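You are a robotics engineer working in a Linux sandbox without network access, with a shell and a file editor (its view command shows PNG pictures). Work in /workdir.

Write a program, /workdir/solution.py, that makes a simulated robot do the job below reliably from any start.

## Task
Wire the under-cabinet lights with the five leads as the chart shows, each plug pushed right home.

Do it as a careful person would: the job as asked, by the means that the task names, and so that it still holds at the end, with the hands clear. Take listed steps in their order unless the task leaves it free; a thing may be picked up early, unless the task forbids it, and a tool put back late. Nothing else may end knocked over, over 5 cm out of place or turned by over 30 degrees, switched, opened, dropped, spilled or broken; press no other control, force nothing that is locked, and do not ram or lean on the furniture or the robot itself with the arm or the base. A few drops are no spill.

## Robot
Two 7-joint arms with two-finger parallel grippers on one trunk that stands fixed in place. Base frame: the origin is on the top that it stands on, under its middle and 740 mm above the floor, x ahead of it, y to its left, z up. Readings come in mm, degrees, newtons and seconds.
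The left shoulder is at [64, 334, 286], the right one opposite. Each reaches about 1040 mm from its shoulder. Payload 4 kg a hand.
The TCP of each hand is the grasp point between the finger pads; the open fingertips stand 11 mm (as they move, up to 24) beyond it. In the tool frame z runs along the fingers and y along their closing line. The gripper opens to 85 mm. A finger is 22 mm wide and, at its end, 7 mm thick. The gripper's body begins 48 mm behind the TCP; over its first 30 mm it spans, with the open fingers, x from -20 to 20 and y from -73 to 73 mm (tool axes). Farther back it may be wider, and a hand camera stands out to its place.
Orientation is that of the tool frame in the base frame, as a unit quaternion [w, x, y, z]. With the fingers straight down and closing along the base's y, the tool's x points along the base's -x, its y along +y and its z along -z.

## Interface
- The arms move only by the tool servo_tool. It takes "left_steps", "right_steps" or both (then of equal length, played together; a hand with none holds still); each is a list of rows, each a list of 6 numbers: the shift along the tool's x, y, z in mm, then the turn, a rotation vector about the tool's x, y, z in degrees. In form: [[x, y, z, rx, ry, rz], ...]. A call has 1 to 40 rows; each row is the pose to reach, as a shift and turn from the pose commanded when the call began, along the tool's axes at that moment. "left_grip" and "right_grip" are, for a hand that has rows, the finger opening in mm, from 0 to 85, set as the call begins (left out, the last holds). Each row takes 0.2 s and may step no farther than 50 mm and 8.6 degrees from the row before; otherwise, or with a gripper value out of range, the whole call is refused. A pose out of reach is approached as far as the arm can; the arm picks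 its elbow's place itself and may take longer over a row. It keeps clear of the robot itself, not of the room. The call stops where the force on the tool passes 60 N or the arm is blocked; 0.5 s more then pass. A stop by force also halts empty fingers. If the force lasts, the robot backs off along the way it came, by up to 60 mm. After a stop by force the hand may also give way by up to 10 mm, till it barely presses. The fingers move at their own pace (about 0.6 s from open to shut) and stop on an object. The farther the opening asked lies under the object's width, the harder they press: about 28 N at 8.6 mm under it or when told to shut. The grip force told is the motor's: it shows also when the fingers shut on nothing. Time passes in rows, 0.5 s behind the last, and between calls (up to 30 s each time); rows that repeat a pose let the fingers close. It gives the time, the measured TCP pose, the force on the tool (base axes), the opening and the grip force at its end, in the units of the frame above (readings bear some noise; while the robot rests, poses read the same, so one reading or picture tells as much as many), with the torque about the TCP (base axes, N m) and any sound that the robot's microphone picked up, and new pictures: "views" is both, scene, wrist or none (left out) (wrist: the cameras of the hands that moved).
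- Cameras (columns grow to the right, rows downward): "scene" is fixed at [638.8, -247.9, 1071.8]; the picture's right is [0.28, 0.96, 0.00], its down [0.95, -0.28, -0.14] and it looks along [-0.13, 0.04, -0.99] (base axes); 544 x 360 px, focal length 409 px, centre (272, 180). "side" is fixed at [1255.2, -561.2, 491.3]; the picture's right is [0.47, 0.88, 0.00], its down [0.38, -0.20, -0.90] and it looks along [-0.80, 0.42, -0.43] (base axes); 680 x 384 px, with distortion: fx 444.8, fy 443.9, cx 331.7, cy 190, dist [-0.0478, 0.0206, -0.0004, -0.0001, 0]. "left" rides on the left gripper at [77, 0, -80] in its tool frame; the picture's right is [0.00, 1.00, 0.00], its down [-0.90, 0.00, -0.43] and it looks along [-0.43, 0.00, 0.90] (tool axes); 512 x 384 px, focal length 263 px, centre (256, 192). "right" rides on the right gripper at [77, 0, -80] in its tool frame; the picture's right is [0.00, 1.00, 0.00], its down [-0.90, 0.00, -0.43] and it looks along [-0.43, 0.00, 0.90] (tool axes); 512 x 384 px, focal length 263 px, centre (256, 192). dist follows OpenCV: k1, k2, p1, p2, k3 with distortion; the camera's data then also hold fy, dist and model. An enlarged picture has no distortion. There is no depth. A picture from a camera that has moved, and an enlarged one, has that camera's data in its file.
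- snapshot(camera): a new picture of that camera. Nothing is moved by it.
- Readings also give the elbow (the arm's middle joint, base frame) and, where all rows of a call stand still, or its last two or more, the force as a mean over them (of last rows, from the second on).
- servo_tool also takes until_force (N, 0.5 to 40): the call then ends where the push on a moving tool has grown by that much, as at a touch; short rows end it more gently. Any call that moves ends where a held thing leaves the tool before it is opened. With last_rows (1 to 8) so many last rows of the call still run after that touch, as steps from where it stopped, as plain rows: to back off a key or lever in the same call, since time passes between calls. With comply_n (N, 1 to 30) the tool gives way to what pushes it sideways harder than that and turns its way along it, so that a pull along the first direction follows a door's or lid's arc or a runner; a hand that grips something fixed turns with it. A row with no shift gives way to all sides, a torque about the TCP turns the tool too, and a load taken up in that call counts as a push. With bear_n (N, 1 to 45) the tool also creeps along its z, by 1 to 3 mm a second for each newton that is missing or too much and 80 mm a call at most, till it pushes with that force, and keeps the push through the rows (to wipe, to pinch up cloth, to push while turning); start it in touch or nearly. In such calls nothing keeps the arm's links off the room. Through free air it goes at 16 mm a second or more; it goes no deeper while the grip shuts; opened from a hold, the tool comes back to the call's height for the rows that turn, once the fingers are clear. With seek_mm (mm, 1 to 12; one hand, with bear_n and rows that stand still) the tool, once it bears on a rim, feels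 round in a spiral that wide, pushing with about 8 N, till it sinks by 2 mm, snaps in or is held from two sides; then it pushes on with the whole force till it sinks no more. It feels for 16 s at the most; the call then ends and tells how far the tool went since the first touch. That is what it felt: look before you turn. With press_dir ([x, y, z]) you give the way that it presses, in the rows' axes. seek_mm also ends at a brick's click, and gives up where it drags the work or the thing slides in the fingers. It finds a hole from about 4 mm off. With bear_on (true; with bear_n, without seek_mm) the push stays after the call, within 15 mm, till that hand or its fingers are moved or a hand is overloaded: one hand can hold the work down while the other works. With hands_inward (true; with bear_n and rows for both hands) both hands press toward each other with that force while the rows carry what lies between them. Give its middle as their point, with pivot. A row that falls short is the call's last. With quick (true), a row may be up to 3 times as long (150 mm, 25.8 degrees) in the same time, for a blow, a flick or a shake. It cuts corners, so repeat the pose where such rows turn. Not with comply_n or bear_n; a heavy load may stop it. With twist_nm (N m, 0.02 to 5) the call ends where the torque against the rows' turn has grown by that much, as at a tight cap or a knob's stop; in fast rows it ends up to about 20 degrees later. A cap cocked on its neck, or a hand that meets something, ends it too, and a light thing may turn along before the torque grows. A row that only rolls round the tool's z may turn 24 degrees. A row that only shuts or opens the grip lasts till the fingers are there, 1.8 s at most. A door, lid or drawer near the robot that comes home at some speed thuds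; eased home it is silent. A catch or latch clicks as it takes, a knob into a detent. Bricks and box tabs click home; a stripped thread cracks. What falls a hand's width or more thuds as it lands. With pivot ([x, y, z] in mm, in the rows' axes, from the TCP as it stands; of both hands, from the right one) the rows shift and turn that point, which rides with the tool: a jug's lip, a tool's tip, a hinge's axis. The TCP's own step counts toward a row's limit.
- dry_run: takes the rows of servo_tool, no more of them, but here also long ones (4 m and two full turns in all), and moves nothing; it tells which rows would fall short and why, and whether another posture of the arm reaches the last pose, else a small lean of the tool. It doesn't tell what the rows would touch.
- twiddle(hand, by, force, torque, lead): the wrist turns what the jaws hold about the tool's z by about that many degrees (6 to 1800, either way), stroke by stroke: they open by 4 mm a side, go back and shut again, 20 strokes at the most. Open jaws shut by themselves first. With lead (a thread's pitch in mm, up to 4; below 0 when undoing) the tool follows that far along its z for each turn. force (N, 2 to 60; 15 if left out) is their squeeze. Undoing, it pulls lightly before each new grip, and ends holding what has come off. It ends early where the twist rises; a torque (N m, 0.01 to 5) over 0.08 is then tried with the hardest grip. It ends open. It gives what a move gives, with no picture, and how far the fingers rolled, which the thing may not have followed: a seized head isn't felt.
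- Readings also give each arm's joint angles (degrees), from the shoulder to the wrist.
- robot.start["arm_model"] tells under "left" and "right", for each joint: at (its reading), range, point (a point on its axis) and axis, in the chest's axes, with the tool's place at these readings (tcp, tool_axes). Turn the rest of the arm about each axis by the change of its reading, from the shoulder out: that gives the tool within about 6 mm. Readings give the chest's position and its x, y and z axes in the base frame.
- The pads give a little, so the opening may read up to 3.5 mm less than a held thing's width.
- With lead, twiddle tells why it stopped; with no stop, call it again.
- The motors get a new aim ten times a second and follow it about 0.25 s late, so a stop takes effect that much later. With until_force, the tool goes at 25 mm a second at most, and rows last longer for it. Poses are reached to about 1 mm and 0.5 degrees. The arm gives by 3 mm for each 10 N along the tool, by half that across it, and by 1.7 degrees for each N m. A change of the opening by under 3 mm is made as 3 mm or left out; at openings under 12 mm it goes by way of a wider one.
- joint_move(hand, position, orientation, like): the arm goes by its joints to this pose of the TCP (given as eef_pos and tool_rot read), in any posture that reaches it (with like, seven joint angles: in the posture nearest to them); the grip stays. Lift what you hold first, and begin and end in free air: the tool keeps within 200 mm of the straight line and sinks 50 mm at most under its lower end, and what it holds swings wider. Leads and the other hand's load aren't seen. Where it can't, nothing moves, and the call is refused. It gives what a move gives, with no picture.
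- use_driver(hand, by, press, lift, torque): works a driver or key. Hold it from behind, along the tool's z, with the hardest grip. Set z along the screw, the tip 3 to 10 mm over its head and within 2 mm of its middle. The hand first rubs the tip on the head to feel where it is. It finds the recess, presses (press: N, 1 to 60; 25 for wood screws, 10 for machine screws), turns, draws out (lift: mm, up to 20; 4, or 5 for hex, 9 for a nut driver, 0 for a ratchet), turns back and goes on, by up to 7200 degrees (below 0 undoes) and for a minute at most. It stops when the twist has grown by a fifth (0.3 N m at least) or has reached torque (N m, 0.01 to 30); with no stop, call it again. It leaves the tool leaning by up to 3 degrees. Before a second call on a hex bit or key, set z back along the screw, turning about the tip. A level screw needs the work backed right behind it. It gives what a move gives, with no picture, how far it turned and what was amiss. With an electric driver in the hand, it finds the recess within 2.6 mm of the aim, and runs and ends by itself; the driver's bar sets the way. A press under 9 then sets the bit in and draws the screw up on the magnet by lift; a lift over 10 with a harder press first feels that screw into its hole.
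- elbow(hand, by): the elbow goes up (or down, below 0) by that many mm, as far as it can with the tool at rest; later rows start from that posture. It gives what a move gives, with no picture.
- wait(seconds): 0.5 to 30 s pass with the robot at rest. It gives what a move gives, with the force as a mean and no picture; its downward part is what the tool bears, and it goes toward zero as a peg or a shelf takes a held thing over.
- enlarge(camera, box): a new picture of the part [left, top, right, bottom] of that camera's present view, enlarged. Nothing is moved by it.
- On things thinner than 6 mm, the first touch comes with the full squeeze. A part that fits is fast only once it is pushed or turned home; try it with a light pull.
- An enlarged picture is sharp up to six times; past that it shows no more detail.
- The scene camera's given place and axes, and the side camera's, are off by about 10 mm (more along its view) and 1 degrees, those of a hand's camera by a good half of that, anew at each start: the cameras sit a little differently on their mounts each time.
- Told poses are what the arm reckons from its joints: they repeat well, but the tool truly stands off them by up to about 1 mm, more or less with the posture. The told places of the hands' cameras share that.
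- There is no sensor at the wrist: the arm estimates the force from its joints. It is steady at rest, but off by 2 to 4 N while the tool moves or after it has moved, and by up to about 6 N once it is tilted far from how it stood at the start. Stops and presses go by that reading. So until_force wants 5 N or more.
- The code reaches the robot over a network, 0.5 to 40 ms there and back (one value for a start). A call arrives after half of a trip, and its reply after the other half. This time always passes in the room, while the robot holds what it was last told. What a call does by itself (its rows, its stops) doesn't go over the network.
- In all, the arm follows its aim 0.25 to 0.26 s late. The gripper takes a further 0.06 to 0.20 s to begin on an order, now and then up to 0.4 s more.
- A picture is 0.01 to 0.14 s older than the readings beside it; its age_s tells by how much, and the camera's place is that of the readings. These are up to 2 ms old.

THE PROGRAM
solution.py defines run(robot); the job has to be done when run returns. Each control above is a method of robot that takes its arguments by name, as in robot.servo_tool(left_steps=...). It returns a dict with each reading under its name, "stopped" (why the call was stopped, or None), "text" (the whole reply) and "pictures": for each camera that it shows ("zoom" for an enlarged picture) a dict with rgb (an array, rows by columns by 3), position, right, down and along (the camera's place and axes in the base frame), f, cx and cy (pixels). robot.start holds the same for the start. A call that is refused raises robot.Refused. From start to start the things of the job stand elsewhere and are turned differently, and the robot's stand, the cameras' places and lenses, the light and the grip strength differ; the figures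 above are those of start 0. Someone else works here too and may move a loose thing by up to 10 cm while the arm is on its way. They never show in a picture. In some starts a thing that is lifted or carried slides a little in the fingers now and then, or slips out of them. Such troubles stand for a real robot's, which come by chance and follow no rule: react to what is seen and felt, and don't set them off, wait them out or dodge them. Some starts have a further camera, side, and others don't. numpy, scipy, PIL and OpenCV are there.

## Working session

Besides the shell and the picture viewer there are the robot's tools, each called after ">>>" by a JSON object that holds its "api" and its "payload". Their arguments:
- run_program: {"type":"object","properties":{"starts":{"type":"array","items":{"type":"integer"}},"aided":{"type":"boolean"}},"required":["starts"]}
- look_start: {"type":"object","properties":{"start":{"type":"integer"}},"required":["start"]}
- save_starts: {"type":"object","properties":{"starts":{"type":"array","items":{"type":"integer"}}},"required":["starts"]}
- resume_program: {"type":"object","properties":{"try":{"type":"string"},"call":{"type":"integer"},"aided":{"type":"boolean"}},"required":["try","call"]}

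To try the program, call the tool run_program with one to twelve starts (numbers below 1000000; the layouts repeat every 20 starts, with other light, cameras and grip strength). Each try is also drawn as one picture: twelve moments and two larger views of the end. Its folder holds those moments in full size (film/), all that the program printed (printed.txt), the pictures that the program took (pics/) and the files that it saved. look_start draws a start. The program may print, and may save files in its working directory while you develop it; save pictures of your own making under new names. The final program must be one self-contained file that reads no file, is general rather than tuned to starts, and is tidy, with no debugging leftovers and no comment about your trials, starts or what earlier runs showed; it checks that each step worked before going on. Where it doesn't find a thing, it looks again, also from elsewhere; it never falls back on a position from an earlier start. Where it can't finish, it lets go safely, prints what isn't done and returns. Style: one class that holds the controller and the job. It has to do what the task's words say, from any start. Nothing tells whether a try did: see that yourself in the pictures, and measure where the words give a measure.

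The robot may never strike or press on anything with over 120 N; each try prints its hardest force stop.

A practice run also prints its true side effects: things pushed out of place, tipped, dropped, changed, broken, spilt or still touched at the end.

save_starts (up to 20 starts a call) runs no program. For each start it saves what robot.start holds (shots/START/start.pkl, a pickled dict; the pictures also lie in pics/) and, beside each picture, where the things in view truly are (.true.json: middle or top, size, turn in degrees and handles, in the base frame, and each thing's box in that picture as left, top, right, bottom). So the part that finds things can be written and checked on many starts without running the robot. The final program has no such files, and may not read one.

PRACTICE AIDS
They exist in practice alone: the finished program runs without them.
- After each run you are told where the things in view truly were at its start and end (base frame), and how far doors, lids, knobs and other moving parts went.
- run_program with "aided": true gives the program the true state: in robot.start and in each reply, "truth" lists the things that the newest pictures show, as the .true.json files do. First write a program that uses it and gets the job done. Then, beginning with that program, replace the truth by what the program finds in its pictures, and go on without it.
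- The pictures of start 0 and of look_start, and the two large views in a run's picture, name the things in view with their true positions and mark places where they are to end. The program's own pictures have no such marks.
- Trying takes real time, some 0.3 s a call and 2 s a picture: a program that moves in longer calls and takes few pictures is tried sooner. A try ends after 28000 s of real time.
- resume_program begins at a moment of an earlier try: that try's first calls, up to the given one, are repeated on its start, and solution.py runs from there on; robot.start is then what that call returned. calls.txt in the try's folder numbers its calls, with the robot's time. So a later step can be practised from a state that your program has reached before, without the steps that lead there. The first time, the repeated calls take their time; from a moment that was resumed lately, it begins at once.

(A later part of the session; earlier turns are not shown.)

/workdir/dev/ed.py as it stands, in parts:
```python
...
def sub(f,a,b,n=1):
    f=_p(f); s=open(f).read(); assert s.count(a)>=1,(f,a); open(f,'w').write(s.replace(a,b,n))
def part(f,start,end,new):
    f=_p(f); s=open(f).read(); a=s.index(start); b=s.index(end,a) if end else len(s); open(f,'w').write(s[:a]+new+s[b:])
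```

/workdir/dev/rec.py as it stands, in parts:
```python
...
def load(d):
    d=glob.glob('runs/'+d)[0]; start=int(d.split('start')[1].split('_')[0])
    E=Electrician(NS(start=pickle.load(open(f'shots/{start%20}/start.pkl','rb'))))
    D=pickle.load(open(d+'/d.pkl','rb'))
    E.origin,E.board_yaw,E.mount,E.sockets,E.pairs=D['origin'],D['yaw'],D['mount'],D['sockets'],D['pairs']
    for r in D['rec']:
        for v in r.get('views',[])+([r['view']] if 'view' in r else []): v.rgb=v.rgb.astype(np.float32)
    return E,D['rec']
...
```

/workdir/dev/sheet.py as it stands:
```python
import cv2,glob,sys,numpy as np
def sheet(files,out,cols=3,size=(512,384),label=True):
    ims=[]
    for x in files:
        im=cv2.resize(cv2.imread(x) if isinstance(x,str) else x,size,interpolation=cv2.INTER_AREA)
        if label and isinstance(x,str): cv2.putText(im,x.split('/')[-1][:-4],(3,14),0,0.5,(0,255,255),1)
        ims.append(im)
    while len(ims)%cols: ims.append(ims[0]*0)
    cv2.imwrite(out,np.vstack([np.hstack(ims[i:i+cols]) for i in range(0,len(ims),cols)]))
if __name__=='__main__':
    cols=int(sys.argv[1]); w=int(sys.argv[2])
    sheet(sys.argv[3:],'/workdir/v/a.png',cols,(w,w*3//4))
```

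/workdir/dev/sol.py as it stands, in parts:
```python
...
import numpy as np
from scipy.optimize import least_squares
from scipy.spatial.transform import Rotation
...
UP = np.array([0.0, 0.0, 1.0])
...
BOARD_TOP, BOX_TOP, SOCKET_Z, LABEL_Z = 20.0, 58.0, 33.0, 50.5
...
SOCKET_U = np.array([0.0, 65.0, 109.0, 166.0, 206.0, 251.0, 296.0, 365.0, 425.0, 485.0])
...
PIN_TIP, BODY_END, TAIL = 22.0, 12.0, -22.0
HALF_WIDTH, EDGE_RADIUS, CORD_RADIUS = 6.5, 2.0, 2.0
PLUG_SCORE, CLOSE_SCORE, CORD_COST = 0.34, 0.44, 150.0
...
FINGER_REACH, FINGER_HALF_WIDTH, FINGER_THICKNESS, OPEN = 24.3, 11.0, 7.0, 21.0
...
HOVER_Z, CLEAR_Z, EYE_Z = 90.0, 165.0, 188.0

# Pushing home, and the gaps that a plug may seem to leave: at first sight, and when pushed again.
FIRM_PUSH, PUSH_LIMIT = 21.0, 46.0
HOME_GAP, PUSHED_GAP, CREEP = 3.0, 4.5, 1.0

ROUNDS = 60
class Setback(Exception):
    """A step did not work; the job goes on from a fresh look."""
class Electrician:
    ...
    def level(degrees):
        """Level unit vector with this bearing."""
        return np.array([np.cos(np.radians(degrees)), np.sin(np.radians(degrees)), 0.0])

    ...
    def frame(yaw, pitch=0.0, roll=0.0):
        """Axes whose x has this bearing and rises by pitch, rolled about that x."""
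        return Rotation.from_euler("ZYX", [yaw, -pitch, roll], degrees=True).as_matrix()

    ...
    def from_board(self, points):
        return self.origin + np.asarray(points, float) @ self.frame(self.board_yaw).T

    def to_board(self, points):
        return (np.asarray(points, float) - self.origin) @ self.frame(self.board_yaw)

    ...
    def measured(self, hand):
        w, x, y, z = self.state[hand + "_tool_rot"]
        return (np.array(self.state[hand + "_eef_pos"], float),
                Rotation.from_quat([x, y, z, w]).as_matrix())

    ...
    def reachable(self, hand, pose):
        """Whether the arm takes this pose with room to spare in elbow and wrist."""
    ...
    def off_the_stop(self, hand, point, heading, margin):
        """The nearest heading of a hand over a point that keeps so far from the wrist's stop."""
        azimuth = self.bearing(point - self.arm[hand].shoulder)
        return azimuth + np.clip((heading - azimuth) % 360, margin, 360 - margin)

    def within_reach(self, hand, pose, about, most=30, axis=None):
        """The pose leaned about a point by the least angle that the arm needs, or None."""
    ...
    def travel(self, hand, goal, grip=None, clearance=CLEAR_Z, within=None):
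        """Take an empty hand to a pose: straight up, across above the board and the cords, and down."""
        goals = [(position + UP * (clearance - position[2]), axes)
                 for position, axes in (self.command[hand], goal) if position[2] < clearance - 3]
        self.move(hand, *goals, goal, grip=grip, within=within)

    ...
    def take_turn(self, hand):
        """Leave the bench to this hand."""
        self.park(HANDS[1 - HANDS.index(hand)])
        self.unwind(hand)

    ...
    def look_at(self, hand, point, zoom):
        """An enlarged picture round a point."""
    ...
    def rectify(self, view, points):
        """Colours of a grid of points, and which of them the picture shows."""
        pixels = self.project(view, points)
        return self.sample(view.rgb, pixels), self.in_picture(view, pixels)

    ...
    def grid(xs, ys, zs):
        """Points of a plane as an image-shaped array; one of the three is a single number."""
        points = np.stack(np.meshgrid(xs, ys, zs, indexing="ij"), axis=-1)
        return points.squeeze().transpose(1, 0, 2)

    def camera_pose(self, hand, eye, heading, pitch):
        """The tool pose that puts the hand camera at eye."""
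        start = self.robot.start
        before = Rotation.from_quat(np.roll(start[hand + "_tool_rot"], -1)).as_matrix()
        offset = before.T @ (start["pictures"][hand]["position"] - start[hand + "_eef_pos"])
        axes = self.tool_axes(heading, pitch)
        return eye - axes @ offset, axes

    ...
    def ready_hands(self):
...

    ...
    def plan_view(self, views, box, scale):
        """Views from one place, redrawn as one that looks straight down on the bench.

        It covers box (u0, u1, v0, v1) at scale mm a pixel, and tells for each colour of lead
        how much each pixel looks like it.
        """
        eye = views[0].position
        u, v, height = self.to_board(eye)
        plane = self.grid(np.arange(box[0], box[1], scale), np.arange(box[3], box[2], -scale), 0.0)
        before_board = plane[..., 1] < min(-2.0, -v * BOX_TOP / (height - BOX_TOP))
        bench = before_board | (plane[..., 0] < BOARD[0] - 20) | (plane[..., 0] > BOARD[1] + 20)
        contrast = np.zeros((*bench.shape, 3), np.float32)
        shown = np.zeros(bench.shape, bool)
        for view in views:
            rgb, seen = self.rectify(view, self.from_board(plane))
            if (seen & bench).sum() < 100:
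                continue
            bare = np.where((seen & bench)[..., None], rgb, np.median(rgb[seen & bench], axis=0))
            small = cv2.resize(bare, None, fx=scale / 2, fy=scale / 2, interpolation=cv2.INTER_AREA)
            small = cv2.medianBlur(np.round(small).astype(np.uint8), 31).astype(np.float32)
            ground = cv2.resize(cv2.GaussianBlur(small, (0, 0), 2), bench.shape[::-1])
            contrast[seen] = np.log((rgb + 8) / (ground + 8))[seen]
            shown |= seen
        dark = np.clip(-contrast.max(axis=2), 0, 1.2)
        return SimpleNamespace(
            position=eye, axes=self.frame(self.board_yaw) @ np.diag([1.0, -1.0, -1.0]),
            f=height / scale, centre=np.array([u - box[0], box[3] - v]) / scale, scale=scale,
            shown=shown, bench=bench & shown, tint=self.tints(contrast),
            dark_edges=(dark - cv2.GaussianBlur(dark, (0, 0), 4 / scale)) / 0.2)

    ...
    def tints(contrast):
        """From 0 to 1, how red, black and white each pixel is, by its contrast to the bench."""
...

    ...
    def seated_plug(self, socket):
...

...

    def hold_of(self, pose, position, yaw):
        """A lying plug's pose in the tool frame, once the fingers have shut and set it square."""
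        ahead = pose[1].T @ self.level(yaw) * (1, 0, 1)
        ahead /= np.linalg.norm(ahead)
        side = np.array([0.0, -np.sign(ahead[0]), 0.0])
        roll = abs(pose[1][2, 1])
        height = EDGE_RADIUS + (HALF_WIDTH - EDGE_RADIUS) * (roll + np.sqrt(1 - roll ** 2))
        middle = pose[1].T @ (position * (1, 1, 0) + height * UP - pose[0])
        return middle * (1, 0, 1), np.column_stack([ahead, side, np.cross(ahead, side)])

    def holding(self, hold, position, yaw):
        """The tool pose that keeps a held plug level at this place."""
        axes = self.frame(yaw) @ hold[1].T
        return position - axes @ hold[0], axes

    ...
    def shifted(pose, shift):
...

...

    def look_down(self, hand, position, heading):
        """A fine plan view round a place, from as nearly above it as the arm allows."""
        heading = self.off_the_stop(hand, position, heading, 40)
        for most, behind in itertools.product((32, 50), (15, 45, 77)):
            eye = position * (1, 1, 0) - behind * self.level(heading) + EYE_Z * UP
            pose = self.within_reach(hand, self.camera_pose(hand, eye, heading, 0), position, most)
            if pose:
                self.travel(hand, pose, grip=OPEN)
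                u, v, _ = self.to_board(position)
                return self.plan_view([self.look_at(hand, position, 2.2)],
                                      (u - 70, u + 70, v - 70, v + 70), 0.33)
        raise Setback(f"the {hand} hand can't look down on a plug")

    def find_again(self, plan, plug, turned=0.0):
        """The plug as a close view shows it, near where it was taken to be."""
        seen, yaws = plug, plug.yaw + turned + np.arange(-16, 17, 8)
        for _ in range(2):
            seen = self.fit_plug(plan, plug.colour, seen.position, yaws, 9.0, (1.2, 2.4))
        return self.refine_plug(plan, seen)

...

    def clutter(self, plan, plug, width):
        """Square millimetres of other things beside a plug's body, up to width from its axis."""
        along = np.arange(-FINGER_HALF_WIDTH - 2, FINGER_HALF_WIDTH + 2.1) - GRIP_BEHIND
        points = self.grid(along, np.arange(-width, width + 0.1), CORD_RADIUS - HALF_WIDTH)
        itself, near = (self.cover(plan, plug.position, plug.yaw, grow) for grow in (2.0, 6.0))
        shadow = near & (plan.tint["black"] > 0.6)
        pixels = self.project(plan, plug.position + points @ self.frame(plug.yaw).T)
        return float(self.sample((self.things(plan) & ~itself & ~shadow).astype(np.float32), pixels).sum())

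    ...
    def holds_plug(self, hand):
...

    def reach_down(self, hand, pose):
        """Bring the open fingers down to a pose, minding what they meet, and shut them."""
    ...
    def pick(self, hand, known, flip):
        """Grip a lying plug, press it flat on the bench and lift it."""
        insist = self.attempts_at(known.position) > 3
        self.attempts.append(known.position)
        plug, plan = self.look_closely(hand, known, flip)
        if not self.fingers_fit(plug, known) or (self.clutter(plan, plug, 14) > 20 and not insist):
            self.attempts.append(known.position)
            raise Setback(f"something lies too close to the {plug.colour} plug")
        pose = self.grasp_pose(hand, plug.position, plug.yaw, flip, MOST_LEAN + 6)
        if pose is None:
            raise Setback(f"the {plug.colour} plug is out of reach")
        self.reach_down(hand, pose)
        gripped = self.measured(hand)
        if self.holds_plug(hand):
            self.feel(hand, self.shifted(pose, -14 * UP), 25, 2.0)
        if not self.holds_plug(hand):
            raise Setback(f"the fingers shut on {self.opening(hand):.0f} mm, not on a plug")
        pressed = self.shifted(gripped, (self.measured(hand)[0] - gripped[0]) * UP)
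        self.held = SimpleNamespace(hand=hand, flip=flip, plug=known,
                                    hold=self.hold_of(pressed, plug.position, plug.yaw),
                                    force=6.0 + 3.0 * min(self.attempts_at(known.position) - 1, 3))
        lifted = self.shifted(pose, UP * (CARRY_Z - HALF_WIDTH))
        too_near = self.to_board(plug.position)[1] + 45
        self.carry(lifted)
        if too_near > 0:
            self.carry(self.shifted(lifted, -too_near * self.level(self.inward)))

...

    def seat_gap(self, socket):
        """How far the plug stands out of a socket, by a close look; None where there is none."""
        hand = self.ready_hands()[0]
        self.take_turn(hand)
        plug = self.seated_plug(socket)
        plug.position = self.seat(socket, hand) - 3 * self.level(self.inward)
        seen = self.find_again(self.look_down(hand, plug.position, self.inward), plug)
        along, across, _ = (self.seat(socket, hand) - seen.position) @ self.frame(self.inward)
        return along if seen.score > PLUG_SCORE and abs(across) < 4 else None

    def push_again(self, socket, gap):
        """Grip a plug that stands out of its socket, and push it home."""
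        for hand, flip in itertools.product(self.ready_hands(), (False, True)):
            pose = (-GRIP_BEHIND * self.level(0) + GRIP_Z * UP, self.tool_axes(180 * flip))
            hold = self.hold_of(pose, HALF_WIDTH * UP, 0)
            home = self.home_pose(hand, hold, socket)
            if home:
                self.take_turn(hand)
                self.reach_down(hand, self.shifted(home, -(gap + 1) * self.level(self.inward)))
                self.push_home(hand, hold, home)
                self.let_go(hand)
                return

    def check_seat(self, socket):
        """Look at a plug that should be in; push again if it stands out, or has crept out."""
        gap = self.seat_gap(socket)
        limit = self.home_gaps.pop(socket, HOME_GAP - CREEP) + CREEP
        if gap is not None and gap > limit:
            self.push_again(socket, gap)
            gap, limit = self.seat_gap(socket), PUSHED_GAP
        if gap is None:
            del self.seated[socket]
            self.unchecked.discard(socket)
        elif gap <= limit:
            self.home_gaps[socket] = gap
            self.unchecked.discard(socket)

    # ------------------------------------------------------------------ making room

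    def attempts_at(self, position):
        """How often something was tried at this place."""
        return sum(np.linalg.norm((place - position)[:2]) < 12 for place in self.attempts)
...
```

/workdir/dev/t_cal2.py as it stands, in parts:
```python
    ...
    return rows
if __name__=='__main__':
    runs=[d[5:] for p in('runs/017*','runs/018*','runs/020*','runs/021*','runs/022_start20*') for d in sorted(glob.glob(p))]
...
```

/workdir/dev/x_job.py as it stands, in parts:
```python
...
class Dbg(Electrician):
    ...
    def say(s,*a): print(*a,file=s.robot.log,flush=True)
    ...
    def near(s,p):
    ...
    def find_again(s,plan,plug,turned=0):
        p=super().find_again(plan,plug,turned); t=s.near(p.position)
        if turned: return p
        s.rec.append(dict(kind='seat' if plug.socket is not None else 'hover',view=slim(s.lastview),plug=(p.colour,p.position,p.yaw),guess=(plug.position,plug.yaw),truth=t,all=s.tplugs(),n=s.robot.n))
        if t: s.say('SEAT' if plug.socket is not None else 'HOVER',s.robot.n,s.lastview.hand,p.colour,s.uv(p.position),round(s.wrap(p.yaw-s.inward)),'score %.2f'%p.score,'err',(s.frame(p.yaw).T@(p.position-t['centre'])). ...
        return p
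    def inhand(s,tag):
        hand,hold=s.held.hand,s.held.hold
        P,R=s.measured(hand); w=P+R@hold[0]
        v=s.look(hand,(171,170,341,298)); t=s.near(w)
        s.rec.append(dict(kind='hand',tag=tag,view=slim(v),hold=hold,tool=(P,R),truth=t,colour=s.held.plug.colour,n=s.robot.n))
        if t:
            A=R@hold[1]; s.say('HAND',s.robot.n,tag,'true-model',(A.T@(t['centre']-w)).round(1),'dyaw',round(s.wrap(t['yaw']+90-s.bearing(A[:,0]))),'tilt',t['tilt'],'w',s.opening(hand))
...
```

View /workdir/v/b.png

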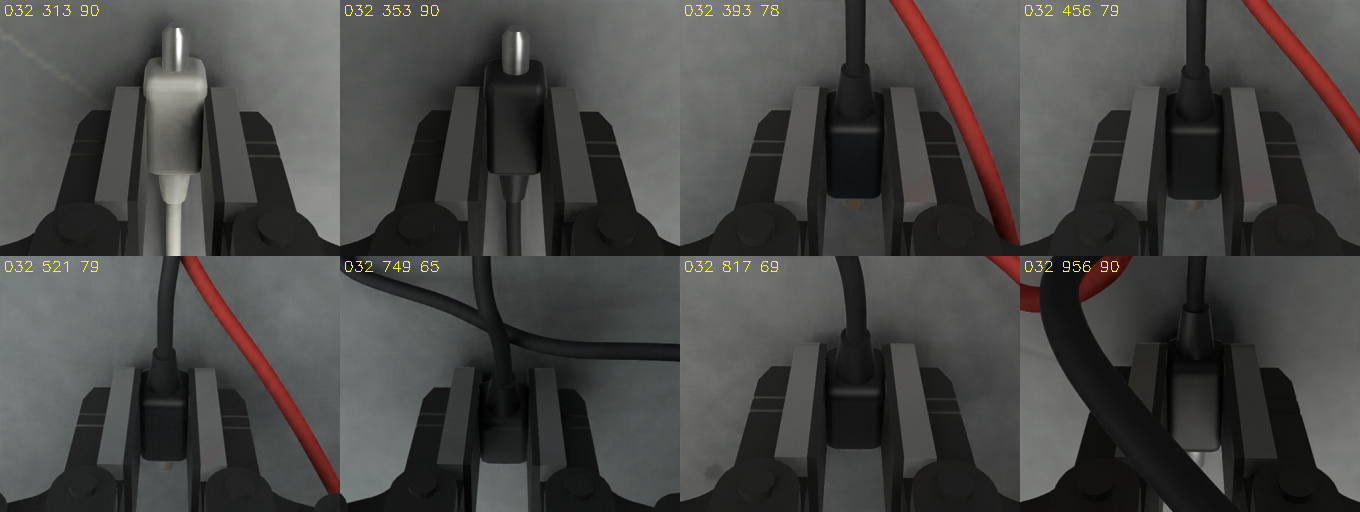

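```bash
cd /workdir && sed -n '658,695p' runs/031_start166111/calls.txt | awk '{printf "%s:%s:%s  ",$1,$2,substr($4,1,3)}'; echo; cat > solution.py <<'E'
def run(robot):
    s=robot.start
    print(s['text'][:900])
    r=robot.snapshot(camera='right')
    r2=robot.enlarge(camera='right',box=[171,170,341,298])
    r=robot.snapshot(camera='scene')
    for t in r['truth']:
        if t['name'] in('black plug','red plug'): print({k:v for k,v in t.items() if k in('name','centre','yaw','tilt')})
E
```

```text
658:925.0:dry  659:928.1:ser  660:928.1:enl  661:930.2:ser  662:933.5:ser  663:935.2:ser  664:937.4:ser  665:940.1:ser  666:943.7:ser  667:945.3:ser  668:946.2:ser  669:947.3:ser  670:948.2:ser  671:949.2:ser  672:950.1:ser  673:951.0:ser  674:952.0:ser  675:952.9:ser  676:953.8:ser  677:954.7:ser  678:955.7:ser  679:956.6:ser  680:957.5:ser  681:958.5:ser  682:959.4:ser  683:960.3:ser  684:961.2:ser  685:962.2:ser  686:963.1:ser  687:964.0:ser  688:965.0:ser  689:966.9:ser  690:968.4:ser  691:970.6:ser  692:974.4:ser  693:976.3:ser  694:976.3:enl  695:978.3:ser  
```

>>> {"api": "resume_program", "payload": {"try": "031_start166111", "call": 688, "aided": true}}

```text
start 166111: the program ran to its end; ended at 965 s after 3 calls; force stops 0; side effects: ul plug1a is still touched; ul red lead0 is still touched; picture: runs/033_start166111/film.png
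truly, at the start (base frame, mm): red lead middle [399.0, -335.0, 4.0]; red plug middle [337.0, -268.0, 7.0], turned 27.0 degrees; red plug middle [383.0, -245.0, 7.0], turned 27.0 degrees; black lead middle [431.0, -355.0, 3.0]; black plug middle [443.0, -264.0, 7.0], turned -23.0 degrees; black plug middle [491.0, -286.0, 7.0], turned -24.0 degrees; white lead middle [499.0, -246.0, 3.0]; white plug middle [434.0, -160.0, 7.0], turned -2.0 degrees; white plug middle [486.0, -162.0, 7.0], turned -2.0 degrees; white lead middle [740.0, -307.0, 3.0]; white plug middle [673.0, -228.0, 7.0], turned 26.0 degrees; white plug middle [720.0, -205.0, 7.0], turned 26.0 degrees; white lead middle [787.0, -376.0, 3.0]; white plug middle [782.0, -272.0, 7.0], turned -12.0 degrees; white plug middle [833.0, -283.0, 7.0], turned -12.0 degrees
truly, at the end (base frame, mm): red lead middle [367.0, -141.0, 37.0]; red plug middle [300.0, -122.0, 33.0], turned 0.0 degrees; red plug middle [365.0, -122.0, 33.0], turned 0.0 degrees; black lead middle [435.0, -209.0, 19.0]; black plug middle [409.0, -124.0, 34.0], turned -1.0 degrees; black plug middle [466.0, -122.0, 33.0], turned 0.0 degrees; white lead middle [623.0, -202.0, 22.0]; white plug middle [506.0, -122.0, 33.0], turned 0.0 degrees; white plug middle [725.0, -122.0, 33.0], turned 0.0 degrees; white lead middle [632.0, -221.0, 16.0]; white plug middle [596.0, -122.0, 33.0], turned 0.0 degrees; white plug middle [665.0, -122.0, 33.0], turned 0.0 degrees; white lead middle [667.0, -202.0, 23.0]; white plug middle [551.0, -122.0, 33.0], turned 0.0 degrees; white plug middle [785.0, -122.0, 33.0], turned 0.0 degrees; wiring chart middle [465.0, 306.0, 133.0], turned 0.0 degrees
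time: 965.0
left_eef_pos: [440.3, 153.5, 309.1]
left_tool_rot: [0.001, 0.708, -0.706, 0.0]
left_wrist_force: [-0.5, 1.0, -1.0]
left_wrist_torque: [-0.2, -0.2, 0.0]
left_gripper_width: 20.9
left_finger_force: 0.0
left_joint angles: [18.1, 16.0, -8.9, 87.4, 2.4, 76.8, 62.8]
left_elbow: [170.8, 298.8, 689.9]
right_eef_pos: [409.5, -122.6, 52.7]
right_tool_rot: [-0.009, -0.707, 0.708, -0.003]
right_wrist_force: [7.1, -48.0, 2.4]
right_wrist_torque: [-0.19, -0.3, 0.06]
right_gripper_width: 13.2
right_finger_force: 41.5
right_joint angles: [20.6, 36.7, -14.8, 111.9, 16.6, 34.4, -136.6]
right_elbow: [296.1, -247.1, 624.0]
right joints allow a turn about the tool's z of: [110.0, -360.0]
chest position: [0.1, -0.1, 285.7]
chest axes: [[1.0, 0.0, 0.0], [0.0, 1.0, 0.0], [0.0, 0.0, 1.0]]
heard: snap
stops so far: 2
{'name': 'red plug', 'centre': [300.0, -122.0, 33.0], 'yaw': 0.0, 'tilt': 90}
{'name': 'red plug', 'centre': [365.0, -122.0, 33.0], 'yaw': 0.0, 'tilt': 91}
{'name': 'black plug', 'centre': [409.0, -124.0, 34.0], 'yaw': -1.0, 'tilt': 88}
{'name': 'black plug', 'centre': [466.0, -122.0, 33.0], 'yaw': 0.0, 'tilt': 90}
```

```bash
cd /workdir && cp dev/final_v30.py solution.py; ls runs/033_start166111/pics | tail; python3 - <<'E'
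import cv2,glob,numpy as np
F=sorted(glob.glob('runs/033_start166111/pics/*.png'))
F=[f for f in F if 'zoom' in f or 'right' in f][-2:]+sorted(glob.glob('runs/033_start166111/pics/*side.png'))[-1:]
print(F)
cv2.imwrite('v/b.png',np.hstack([cv2.resize(cv2.imread(f),(512,384)) for f in F[:2]]))
E
```

```text
746_right.json
746_right.png
747_zoom.json
747_zoom.png
748_scene.json
748_scene.png
['runs/033_start166111/pics/746_right.png', 'runs/033_start166111/pics/747_zoom.png']
```

View /workdir/v/b.png

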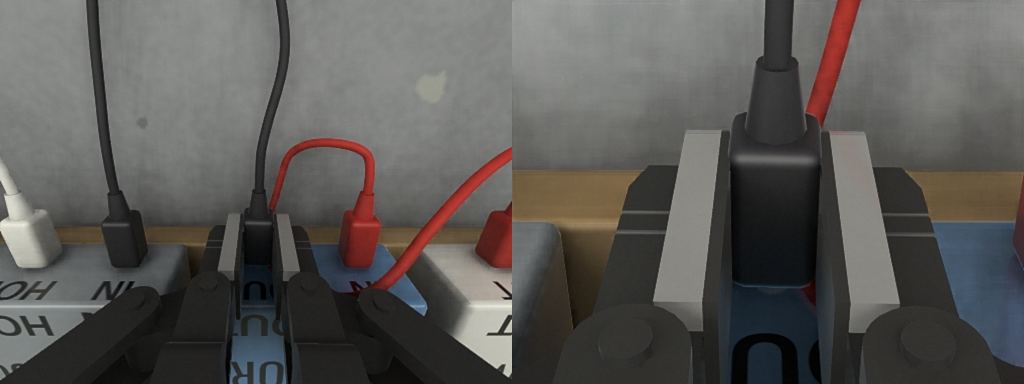

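```bash
cd /workdir && cat > dev/t_gap.py <<'E'
from rec import *
from multiprocessing import Pool
def edge(E,view,u):
    vs=np.arange(-7,7.01,0.1); us=u+np.r_[np.arange(-22,-10.9,1.),np.arange(11,22.1,1.)]
    rgb,seen=E.rectify(view,E.from_board(E.grid(us,vs,0.0)))
    return vs,np.median(np.log(rgb+8),axis=1)
def one(a):
    try: E,R=load(a)
    except Exception as e: return []
    rows=[]
    for r in R:
        if r['kind']!='seat' or r['truth'] is None: continue
        c,P,y=r['plug']; v=r['view']; u=E.to_board(r['guess'][0])[0]; k=int(np.argmin(abs(SOCKET_U-u)))
        if np.linalg.norm(P-r['truth']['centre'])>5: continue
        seat=E.seat(k,v.hand); gap=(seat-P)@E.level(E.inward)
        vs,prof=edge(E,v,u)
        rows.append(dict(a=a,n=r['n'],k=k,c=c,gap=gap,pv=E.to_board(P)[1],true=abs(r['truth']['centre'][1])-122,tilt=r['truth']['tilt'],eye=E.to_board(v.position),prof=prof,u=u))
    return rows
if __name__=='__main__':
    D=[d[5:-6] for d in sorted(glob.glob('runs/*/d.pkl')) if int(d[5:8])>=17]
    rows=sum(Pool(2).map(one,D),[]); pickle.dump(rows,open('v/gap.pkl','wb')); print(len(rows))
E
python3 dev/t_gap.py && python3 - <<'E'
import pickle,numpy as np,cv2,collections
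R=pickle.load(open('/workdir/v/gap.pkl','rb'))
print(collections.Counter(r['true'] for r in R), np.percentile([r['eye'][1] for r in R],[0,5,50,95,100]))
im=np.stack([np.exp(r['prof'])-8 for r in R],1)[::-1,:,::-1]
im=cv2.resize(im.astype(np.uint8),None,fx=2,fy=2,interpolation=0); im[140,::8]=(0,255,255); cv2.imwrite('/workdir/v/b.png',im[:,:1500])
E
```

```text
774
Counter({0.0: 652, 1.0: 69, 2.0: 5, 98.0: 5, 70.0: 5, 38.0: 5, -42.0: 5, -85.0: 5, 6.0: 4, 170.0: 4, 216.0: 4, 138.0: 3, -117.0: 3, 139.0: 2, 215.0: 1, 169.0: 1, 7.0: 1}) [-45.40362586 -38.27974428 -29.36013334 -20.27346506 -17.06347934]
```

View /workdir/v/b.png

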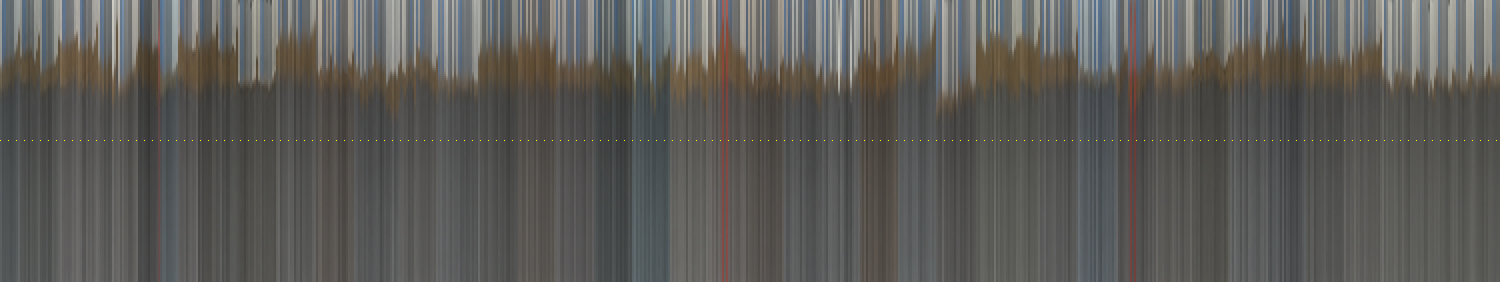

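```bash
cd /workdir && sed -i 's/E.grid(us,vs,0.0)/E.grid(us,vs,20.0)/' dev/t_gap.py && python3 dev/t_gap.py && cat > dev/t_gap2.py <<'E'
import pickle,numpy as np,cv2,collections
from scipy.ndimage import gaussian_filter1d as g
R=[r for r in pickle.load(open('/workdir/v/gap.pkl','rb')) if 0<=r['true']<=2]
vs=np.arange(-7,7.01,0.1)
for r in R:
    d=g(r['prof'][:,2],4,order=1)*10; m=abs(vs)<4.5; k=np.argmax(d*m); r['e']=vs[k]; r['s']=d[k]; r['g2']=r['e']-12-r['pv']
P=lambda x:np.percentile(x,[0,1,5,50,95,99,100]).round(1)
for c in('red','black','white'):
  for t in(0,1,2):
    S=[r for r in R if r['c']==c and r['true']==t]
    if S: print(c,t,len(S),'old',P([r['gap'] for r in S]),'new',P([r['g2'] for r in S]))
for k in range(10):
    S=[r for r in R if r['k']==k and r['true']==0]; print(k,'edge',P([r['e'] for r in S]),'str',P([r['s'] for r in S])[[0,3]],'new',P([r['g2'] for r in S]))
im=np.stack([np.exp(r['prof'])-8 for r in R],1)[::-1,:,::-1]
im=cv2.resize(im.astype(np.uint8),None,fx=2,fy=2,interpolation=0)
for i,r in enumerate(R): im[int(round((7-r['e'])*20)),2*i]=(0,0,255)
cv2.imwrite('/workdir/v/b.png',im[:,:1500])
E
python3 dev/t_gap2.py
```

```text
774
red 0 137 old [-0.7 -0.6 -0.5 -0.   0.5  1.4  1.5] new [0.3 0.3 0.4 0.6 0.9 1.  1.1]
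red 1 12 old [0.3 0.4 0.4 0.7 1.6 1.8 1.8] new [0.7 0.8 0.9 1.2 1.8 1.8 1.8]
black 0 124 old [-0.7 -0.7 -0.5 -0.1  0.6  1.2  1.6] new [0.  0.1 0.1 0.5 0.7 0.8 0.8]
black 1 14 old [-0.3 -0.3 -0.2  0.2  0.8  0.8  0.9] new [0.5 0.5 0.5 1.1 1.3 1.3 1.3]
black 2 2 old [0.7 0.7 0.7 1.  1.3 1.3 1.4] new [1.2 1.2 1.2 1.5 1.8 1.8 1.8]
white 0 391 old [-2.3 -0.   0.6  1.2  2.3  2.9  3.1] new [-2.6  1.2  1.4  1.7  1.9  2.1  2.2]
white 1 43 old [0.5 0.6 0.7 1.5 2.5 3.1 3.3] new [1.5 1.5 1.6 2.1 2.7 2.9 2.9]
white 2 3 old [1.6 1.6 1.6 2.4 2.5 2.5 2.5] new [2.4 2.4 2.5 2.8 3.1 3.1 3.1]
0 edge [-0.8 -0.7 -0.2  0.6  1.   1.1  1.1] str [0.5 0.5] new [0.3 0.3 0.3 0.6 0.7 0.8 0.8]
1 edge [-0.6 -0.2  0.2  0.6  1.   1.2  1.2] str [0.4 0.4] new [0.4 0.5 0.5 0.7 1.  1.1 1.1]
2 edge [-1.1 -0.7 -0.2  0.5  1.   1.1  1.2] str [0.4 0.4] new [0.2 0.2 0.2 0.5 0.7 0.7 0.8]
3 edge [-0.8 -0.3  0.1  0.5  0.9  1.   1. ] str [0.3 0.4] new [0.  0.1 0.1 0.4 0.7 0.8 0.8]
4 edge [-0.9 -0.5 -0.3  0.5  0.9  1.1  1.1] str [0.3 0.4] new [1.2 1.3 1.4 1.7 1.9 2.1 2.2]
5 edge [-0.6 -0.5 -0.1  0.5  0.9  1.1  1.2] str [0.3 0.4] new [-2.6 -2.6  1.3  1.7  1.9  2.1  2.1]
6 edge [-0.7 -0.4 -0.1  0.5  1.1  1.3  1.4] str [0.3 0.4] new [1.1 1.2 1.3 1.7 1.9 1.9 1.9]
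7 edge [-0.8 -0.7 -0.7  0.4  0.9  1.2  1.5] str [0.5 0.7] new [1.2 1.3 1.4 1.7 1.9 2.  2.1]
8 edge [-0.9 -0.8 -0.5  0.6  1.   1.6  1.8] str [0.5 0.6] new [1.2 1.2 1.3 1.7 1.9 1.9 2. ]
9 edge [-1.1 -1.1 -1.   0.2  1.2  1.5  1.7] str [0.6 0.7] new [1.4 1.4 1.4 1.7 1.8 1.9 1.9]
```

```bash
cd /workdir && cat >> dev/t_gap2.py <<'E'
print()
F=dict(red=.6,black=.5,white=1.7); H=collections.defaultdict(list)
for r in R: H[r['a'],r['k']].append(r)
n=0
for key,L in H.items():
    g=[r['g2']-F[r['c']] for r in L]
    if max(map(abs,g))>0.6: print(key,[(r['n'],round(x,1),int(r['true']),r['tilt']) for r,x in zip(L,g)]); n+=1
print(n,len(H))
E
python3 dev/t_gap2.py | sed -n '20,$p' | sed 's/np.float64//g'
```

```text
('017_start41', 2) [(448, (1.3), 2, 90)]
('017_start41', 4) [(452, (0.6), 1, 91)]
('017_start41', 7) [(458, (0.7), 2, 91)]
('017_start42', 1) [(389, (0.7), 1, 90)]
('017_start45', 7) [(445, (1.0), 1, 91)]
('017_start48', 2) [(745, (0.6), 1, 91), (798, (0.6), 1, 91)]
('017_start57', 6) [(415, (1.1), 2, 91)]
('017_start59', 1) [(496, (1.0), 1, 90)]
('017_start59', 6) [(506, (1.2), 1, 91)]
('017_start59', 9) [(512, (0.7), 1, 88)]
('018_start44', 4) [(366, (0.7), 1, 90)]
('018_start48', 1) [(361, (1.2), 1, 90)]
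('018_start48', 4) [(367, (0.6), 1, 90)]
('018_start49', 0) [(359, (1.2), 1, 91)]
('018_start49', 1) [(361, (0.6), 1, 91)]
('018_start49', 4) [(367, (1.4), 2, 90)]
('018_start50', 4) [(411, (0.7), 1, 91)]
('018_start51', 2) [(365, (0.7), 2, 86)]
('018_start51', 9) [(379, (0.7), 1, 90)]
('019_start51', 9) [(379, (0.9), 1, 90)]
('020_start56', 4) [(291, (-0.1), 0, 90), (423, (1.1), 1, 93), (447, (0.0), 1, 91)]
('020_start56', 8) [(331, (-0.0), 0, 90), (455, (0.7), 1, 91), (475, (0.1), 0, 91)]
('020_start60', 6) [(330, (-0.4), 0, 90), (418, (-0.6), 0, 90)]
('021_start56', 5) [(379, (-4.3), 0, 90), (430, (-4.3), 0, 90)]
('022_start201', 3) [(64, (0.6), 1, 93), (484, (0.7), 1, 92)]
('022_start201', 2) [(107, (0.8), 1, 94), (482, (0.8), 1, 94)]
('022_start212', 8) [(363, (0.7), 1, 94)]
('032_start166111', 1) [(101, (0.1), 0, 90), (424, (0.0), 0, 90), (488, (0.1), 0, 90), (558, (0.1), 0, 90), (785, (0.6), 1, 90), (853, (0.6), 1, 91), (981, (0.8), 1, 90)]
('032_start510199', 6) [(419, (0.1), 0, 90), (923, (0.7), 1, 91)]
29 418
```

```bash
cd /workdir && cat dev/ed.py && PYTHONPATH=dev python3 - <<'E'
from ed import *
sub('00_head','''# Pushing home, and the gaps that a plug may seem to leave: at first sight, and when pushed again.
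FIRM_PUSH, PUSH_LIMIT = 21.0, 46.0
HOME_GAP, PUSHED_GAP, CREEP = 3.0, 4.5, 1.0
''','''# The step aside for a second look at a plug, and the least pitch that this look can tell.
SIDE_STEP, LEAST_PITCH = 100.0, 4.0

# Pushing home, and the gaps that a plug may leave: at first sight, and when pushed again.
FIRM_PUSH, PUSH_LIMIT = 21.0, 46.0
HOME_GAP, PUSHED_GAP, CREEP = 0.8, 1.5, 0.4

# The gap that the outline of a flush plug seems to leave; a white one merges with its box.
FLUSH_GAP = {"red": 0.6, "black": 0.5, "white": 1.7}
''')
E
```

```text
def _p(f): return '/workdir/src/'+f+('' if f.endswith('.py') else '.py')
def sub(f,a,b,n=1):
    f=_p(f); s=open(f).read(); assert s.count(a)>=1,(f,a); open(f,'w').write(s.replace(a,b,n))
def part(f,start,end,new):
    f=_p(f); s=open(f).read(); a=s.index(start); b=s.index(end,a) if end else len(s); open(f,'w').write(s[:a]+new+s[b:])
```

```bash
cd /workdir && PYTHONPATH=dev python3 - <<'E'
from ed import *
sub('00_head','from scipy.optimize','from scipy.ndimage import gaussian_filter1d\nfrom scipy.optimize')
sub('50_plugs','''            shown=shown, bench=bench & shown, tint=self.tints(contrast),''','''            views=views, shown=shown, bench=bench & shown, tint=self.tints(contrast),''')
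part('70_hands','    def hold_of(','    def holding(','''    def hold_of(self, pose, position, yaw, pitch=0.0):
        """A lying plug's pose in the tool frame, once the fingers have shut and set it square."""
        ahead = pose[1].T @ self.frame(yaw, pitch)[:, 0] * (1, 0, 1)
        ahead /= np.linalg.norm(ahead)
        side = np.array([0.0, -np.sign(ahead[0]), 0.0])
        roll = abs(pose[1][2, 1])
        height = (EDGE_RADIUS + (HALF_WIDTH - EDGE_RADIUS) * (roll + np.sqrt(1 - roll ** 2))
                  + (BODY_END - EDGE_RADIUS / 2) * abs(np.sin(np.radians(pitch))))
        middle = pose[1].T @ (position * (1, 1, 0) + height * UP - pose[0])
        return middle * (1, 0, 1), np.column_stack([ahead, side, np.cross(ahead, side)])

''')
part('70_hands','    def look_down(','    def find_again(','''    def look_from(self, hand, pose, position):
        """A fine plan view round a place, taken with the hand at this pose."""
        self.travel(hand, pose, grip=OPEN)
        u, v, _ = self.to_board(position)
        return self.plan_view([self.look_at(hand, position, 2.2)], (u - 70, u + 70, v - 70, v + 70), 0.33)

    def look_down(self, hand, position, heading):
        """A fine plan view round a place, from as nearly above it as the arm allows."""
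        heading = self.off_the_stop(hand, position, heading, 40)
        for most, behind in itertools.product((32, 50), (15, 45, 77)):
            eye = position * (1, 1, 0) - behind * self.level(heading) + EYE_Z * UP
            pose = self.within_reach(hand, self.camera_pose(hand, eye, heading, 0), position, most)
            if pose:
                return self.look_from(hand, pose, position)
        raise Setback(f"the {hand} hand can't look down on a plug")

''')
sub('70_hands','''    def clutter(self''','''    def pitch_of(self, hand, plug, plan):
        """How steeply a plug's pin rises, by a second look from aside; its cord may hold its tail up.

        Each view puts the plug's axis in a plane through the camera, and the two planes meet in it.
        """
        steps = sorted((SIDE_STEP * self.level(plug.yaw + side) for side in (90, -90)),
                       key=lambda step: step @ self.level(self.inward))
        poses = (self.shifted(self.command[hand], step) for step in steps)
        pose = next((pose for pose in poses if self.reachable(hand, pose)), None)
        if pose is None:
            return 0.0
        aside = self.look_from(hand, pose, plug.position)
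        seen = self.find_again(aside, plug)
        axis = np.cross(np.cross(plan.position - plug.position, self.level(plug.yaw)),
                        np.cross(aside.position - seen.position, self.level(seen.yaw)))
        pitch = np.degrees(np.arctan(axis[2] / (axis @ self.level(plug.yaw))))
        return pitch if seen.score > CLOSE_SCORE and abs(pitch) > LEAST_PITCH else 0.0

    def clutter(self''')
sub('70_hands','''        """Grip a lying plug, press it flat on the bench and lift it."""''','''        """Grip a lying plug, press it on the bench unless it lies aslant, and lift it."""''')
sub('70_hands','''        self.reach_down(hand, pose)
        gripped = self.measured(hand)
        if self.holds_plug(hand):
''','''        pitch = self.pitch_of(hand, plug, plan)
        self.reach_down(hand, pose)
        gripped = self.measured(hand)
        if self.holds_plug(hand) and not pitch:
''')
sub('70_hands','hold=self.hold_of(pressed, plug.position, plug.yaw),','hold=self.hold_of(pressed, plug.position, plug.yaw, pitch),')
part('70_hands','    def seat_gap(','    def push_again(','''    def face_of(self, view, socket):
        """The v at which a close view shows the front of a socket's box, by the box's lower edge."""
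        us, vs = SOCKET_U[socket] + np.r_[-22:-10, 11:23], np.arange(-3.0, 4.0, 0.1)
        rgb, _ = self.rectify(view, self.from_board(self.grid(us, vs, BOARD_TOP)))
        blue = np.median(np.log(rgb[..., 2] + 8), axis=1)
        return vs[np.argmax(gaussian_filter1d(blue, 4, order=1))]

    def seat_gap(self, socket):
        """How far the plug stands out of a socket, by a close look; None where there is none."""
        hand = self.ready_hands()[0]
        self.take_turn(hand)
        plug = self.seated_plug(socket)
        plug.position = self.seat(socket, hand) - 3 * self.level(self.inward)
        plan = self.look_down(hand, plug.position, self.inward)
        seen = self.find_again(plan, plug)
        u, v, _ = self.to_board(seen.position)
        if seen.score < PLUG_SCORE or abs(u - self.to_board(plug.position)[0]) > 4:
            return None
        return self.face_of(plan.views[0], socket) - v - BODY_END - FLUSH_GAP[plug.colour]

''')
part('70_hands','    def check_seat(',None,'''    def check_seat(self, socket):
        """Look at a plug that should be in; push again if it stands out, or has crept out."""
        gap = self.seat_gap(socket)
        limit = max(HOME_GAP, self.home_gaps.pop(socket, 0.0) + CREEP)
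        if gap is not None and gap > limit:
            limit = PUSHED_GAP
            if self.tries["pushing", socket] < 3:
                self.tries["pushing", socket] += 1
                self.push_again(socket, gap)
                gap = self.seat_gap(socket)
        if gap is None:
            del self.seated[socket]
            self.unchecked.discard(socket)
        elif gap <= limit:
            self.home_gaps[socket] = gap
            self.unchecked.discard(socket)

''')
E
python3 - <<'E'
s=open('/workdir/dev/x_job.py').read()
s=s.replace("    def inhand(s,tag):","""    def pitch_of(s,hand,plug,plan):
        s.side=True; n=len(s.rec)
        try: p=super().pitch_of(hand,plug,plan)
        finally: s.side=False
        t=s.near(plug.position)
        if len(s.rec)>n: s.rec[-1].update(kind='side',top=s.rec[n-1],pitch=p)
        s.say('PITCH',s.robot.n,round(p,1),'true',t and t['tilt']-90,'looked',len(s.rec)>n); return p
    def push_again(s,socket,gap):
        s.say('AGAIN',s.robot.n,socket,round(gap,1)); s.tags.append('again'); super().push_again(socket,gap)
    def inhand(s,tag):""")
s=s.replace("s.say('SEAT' if plug.socket is not None else 'HOVER'","s.say('SIDE' if getattr(s,'side',0) else 'SEAT' if plug.socket is not None else 'HOVER'")
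open('/workdir/dev/x_job.py','w').write(s)
E
dev/build.sh x_job; python3 -m pyflakes dev/sol.py; grep -n "socket" src/55_cords.py | head -20
```

```text
72:    def counterpart(self, socket):
73:        """The socket that the chart joins to this one."""
74:        return next(sum(pair) - socket for _, *pair in self.pairs if socket in pair)
80:                   if end.socket is None or self.counterpart(end.socket) not in self.seated]
102:                                score=0.0, socket=None)
133:            wanted = [self.counterpart(ends[n].socket) for n in (i, k) if ends[n].socket is not None]
134:            if len(wanted) == 2 or any(socket in self.seated for socket in wanted):
135:                return 0.0 if ends[k].socket is not None and wanted[0] == ends[k].socket else 1e4
python3.13: No module named pyflakes
```

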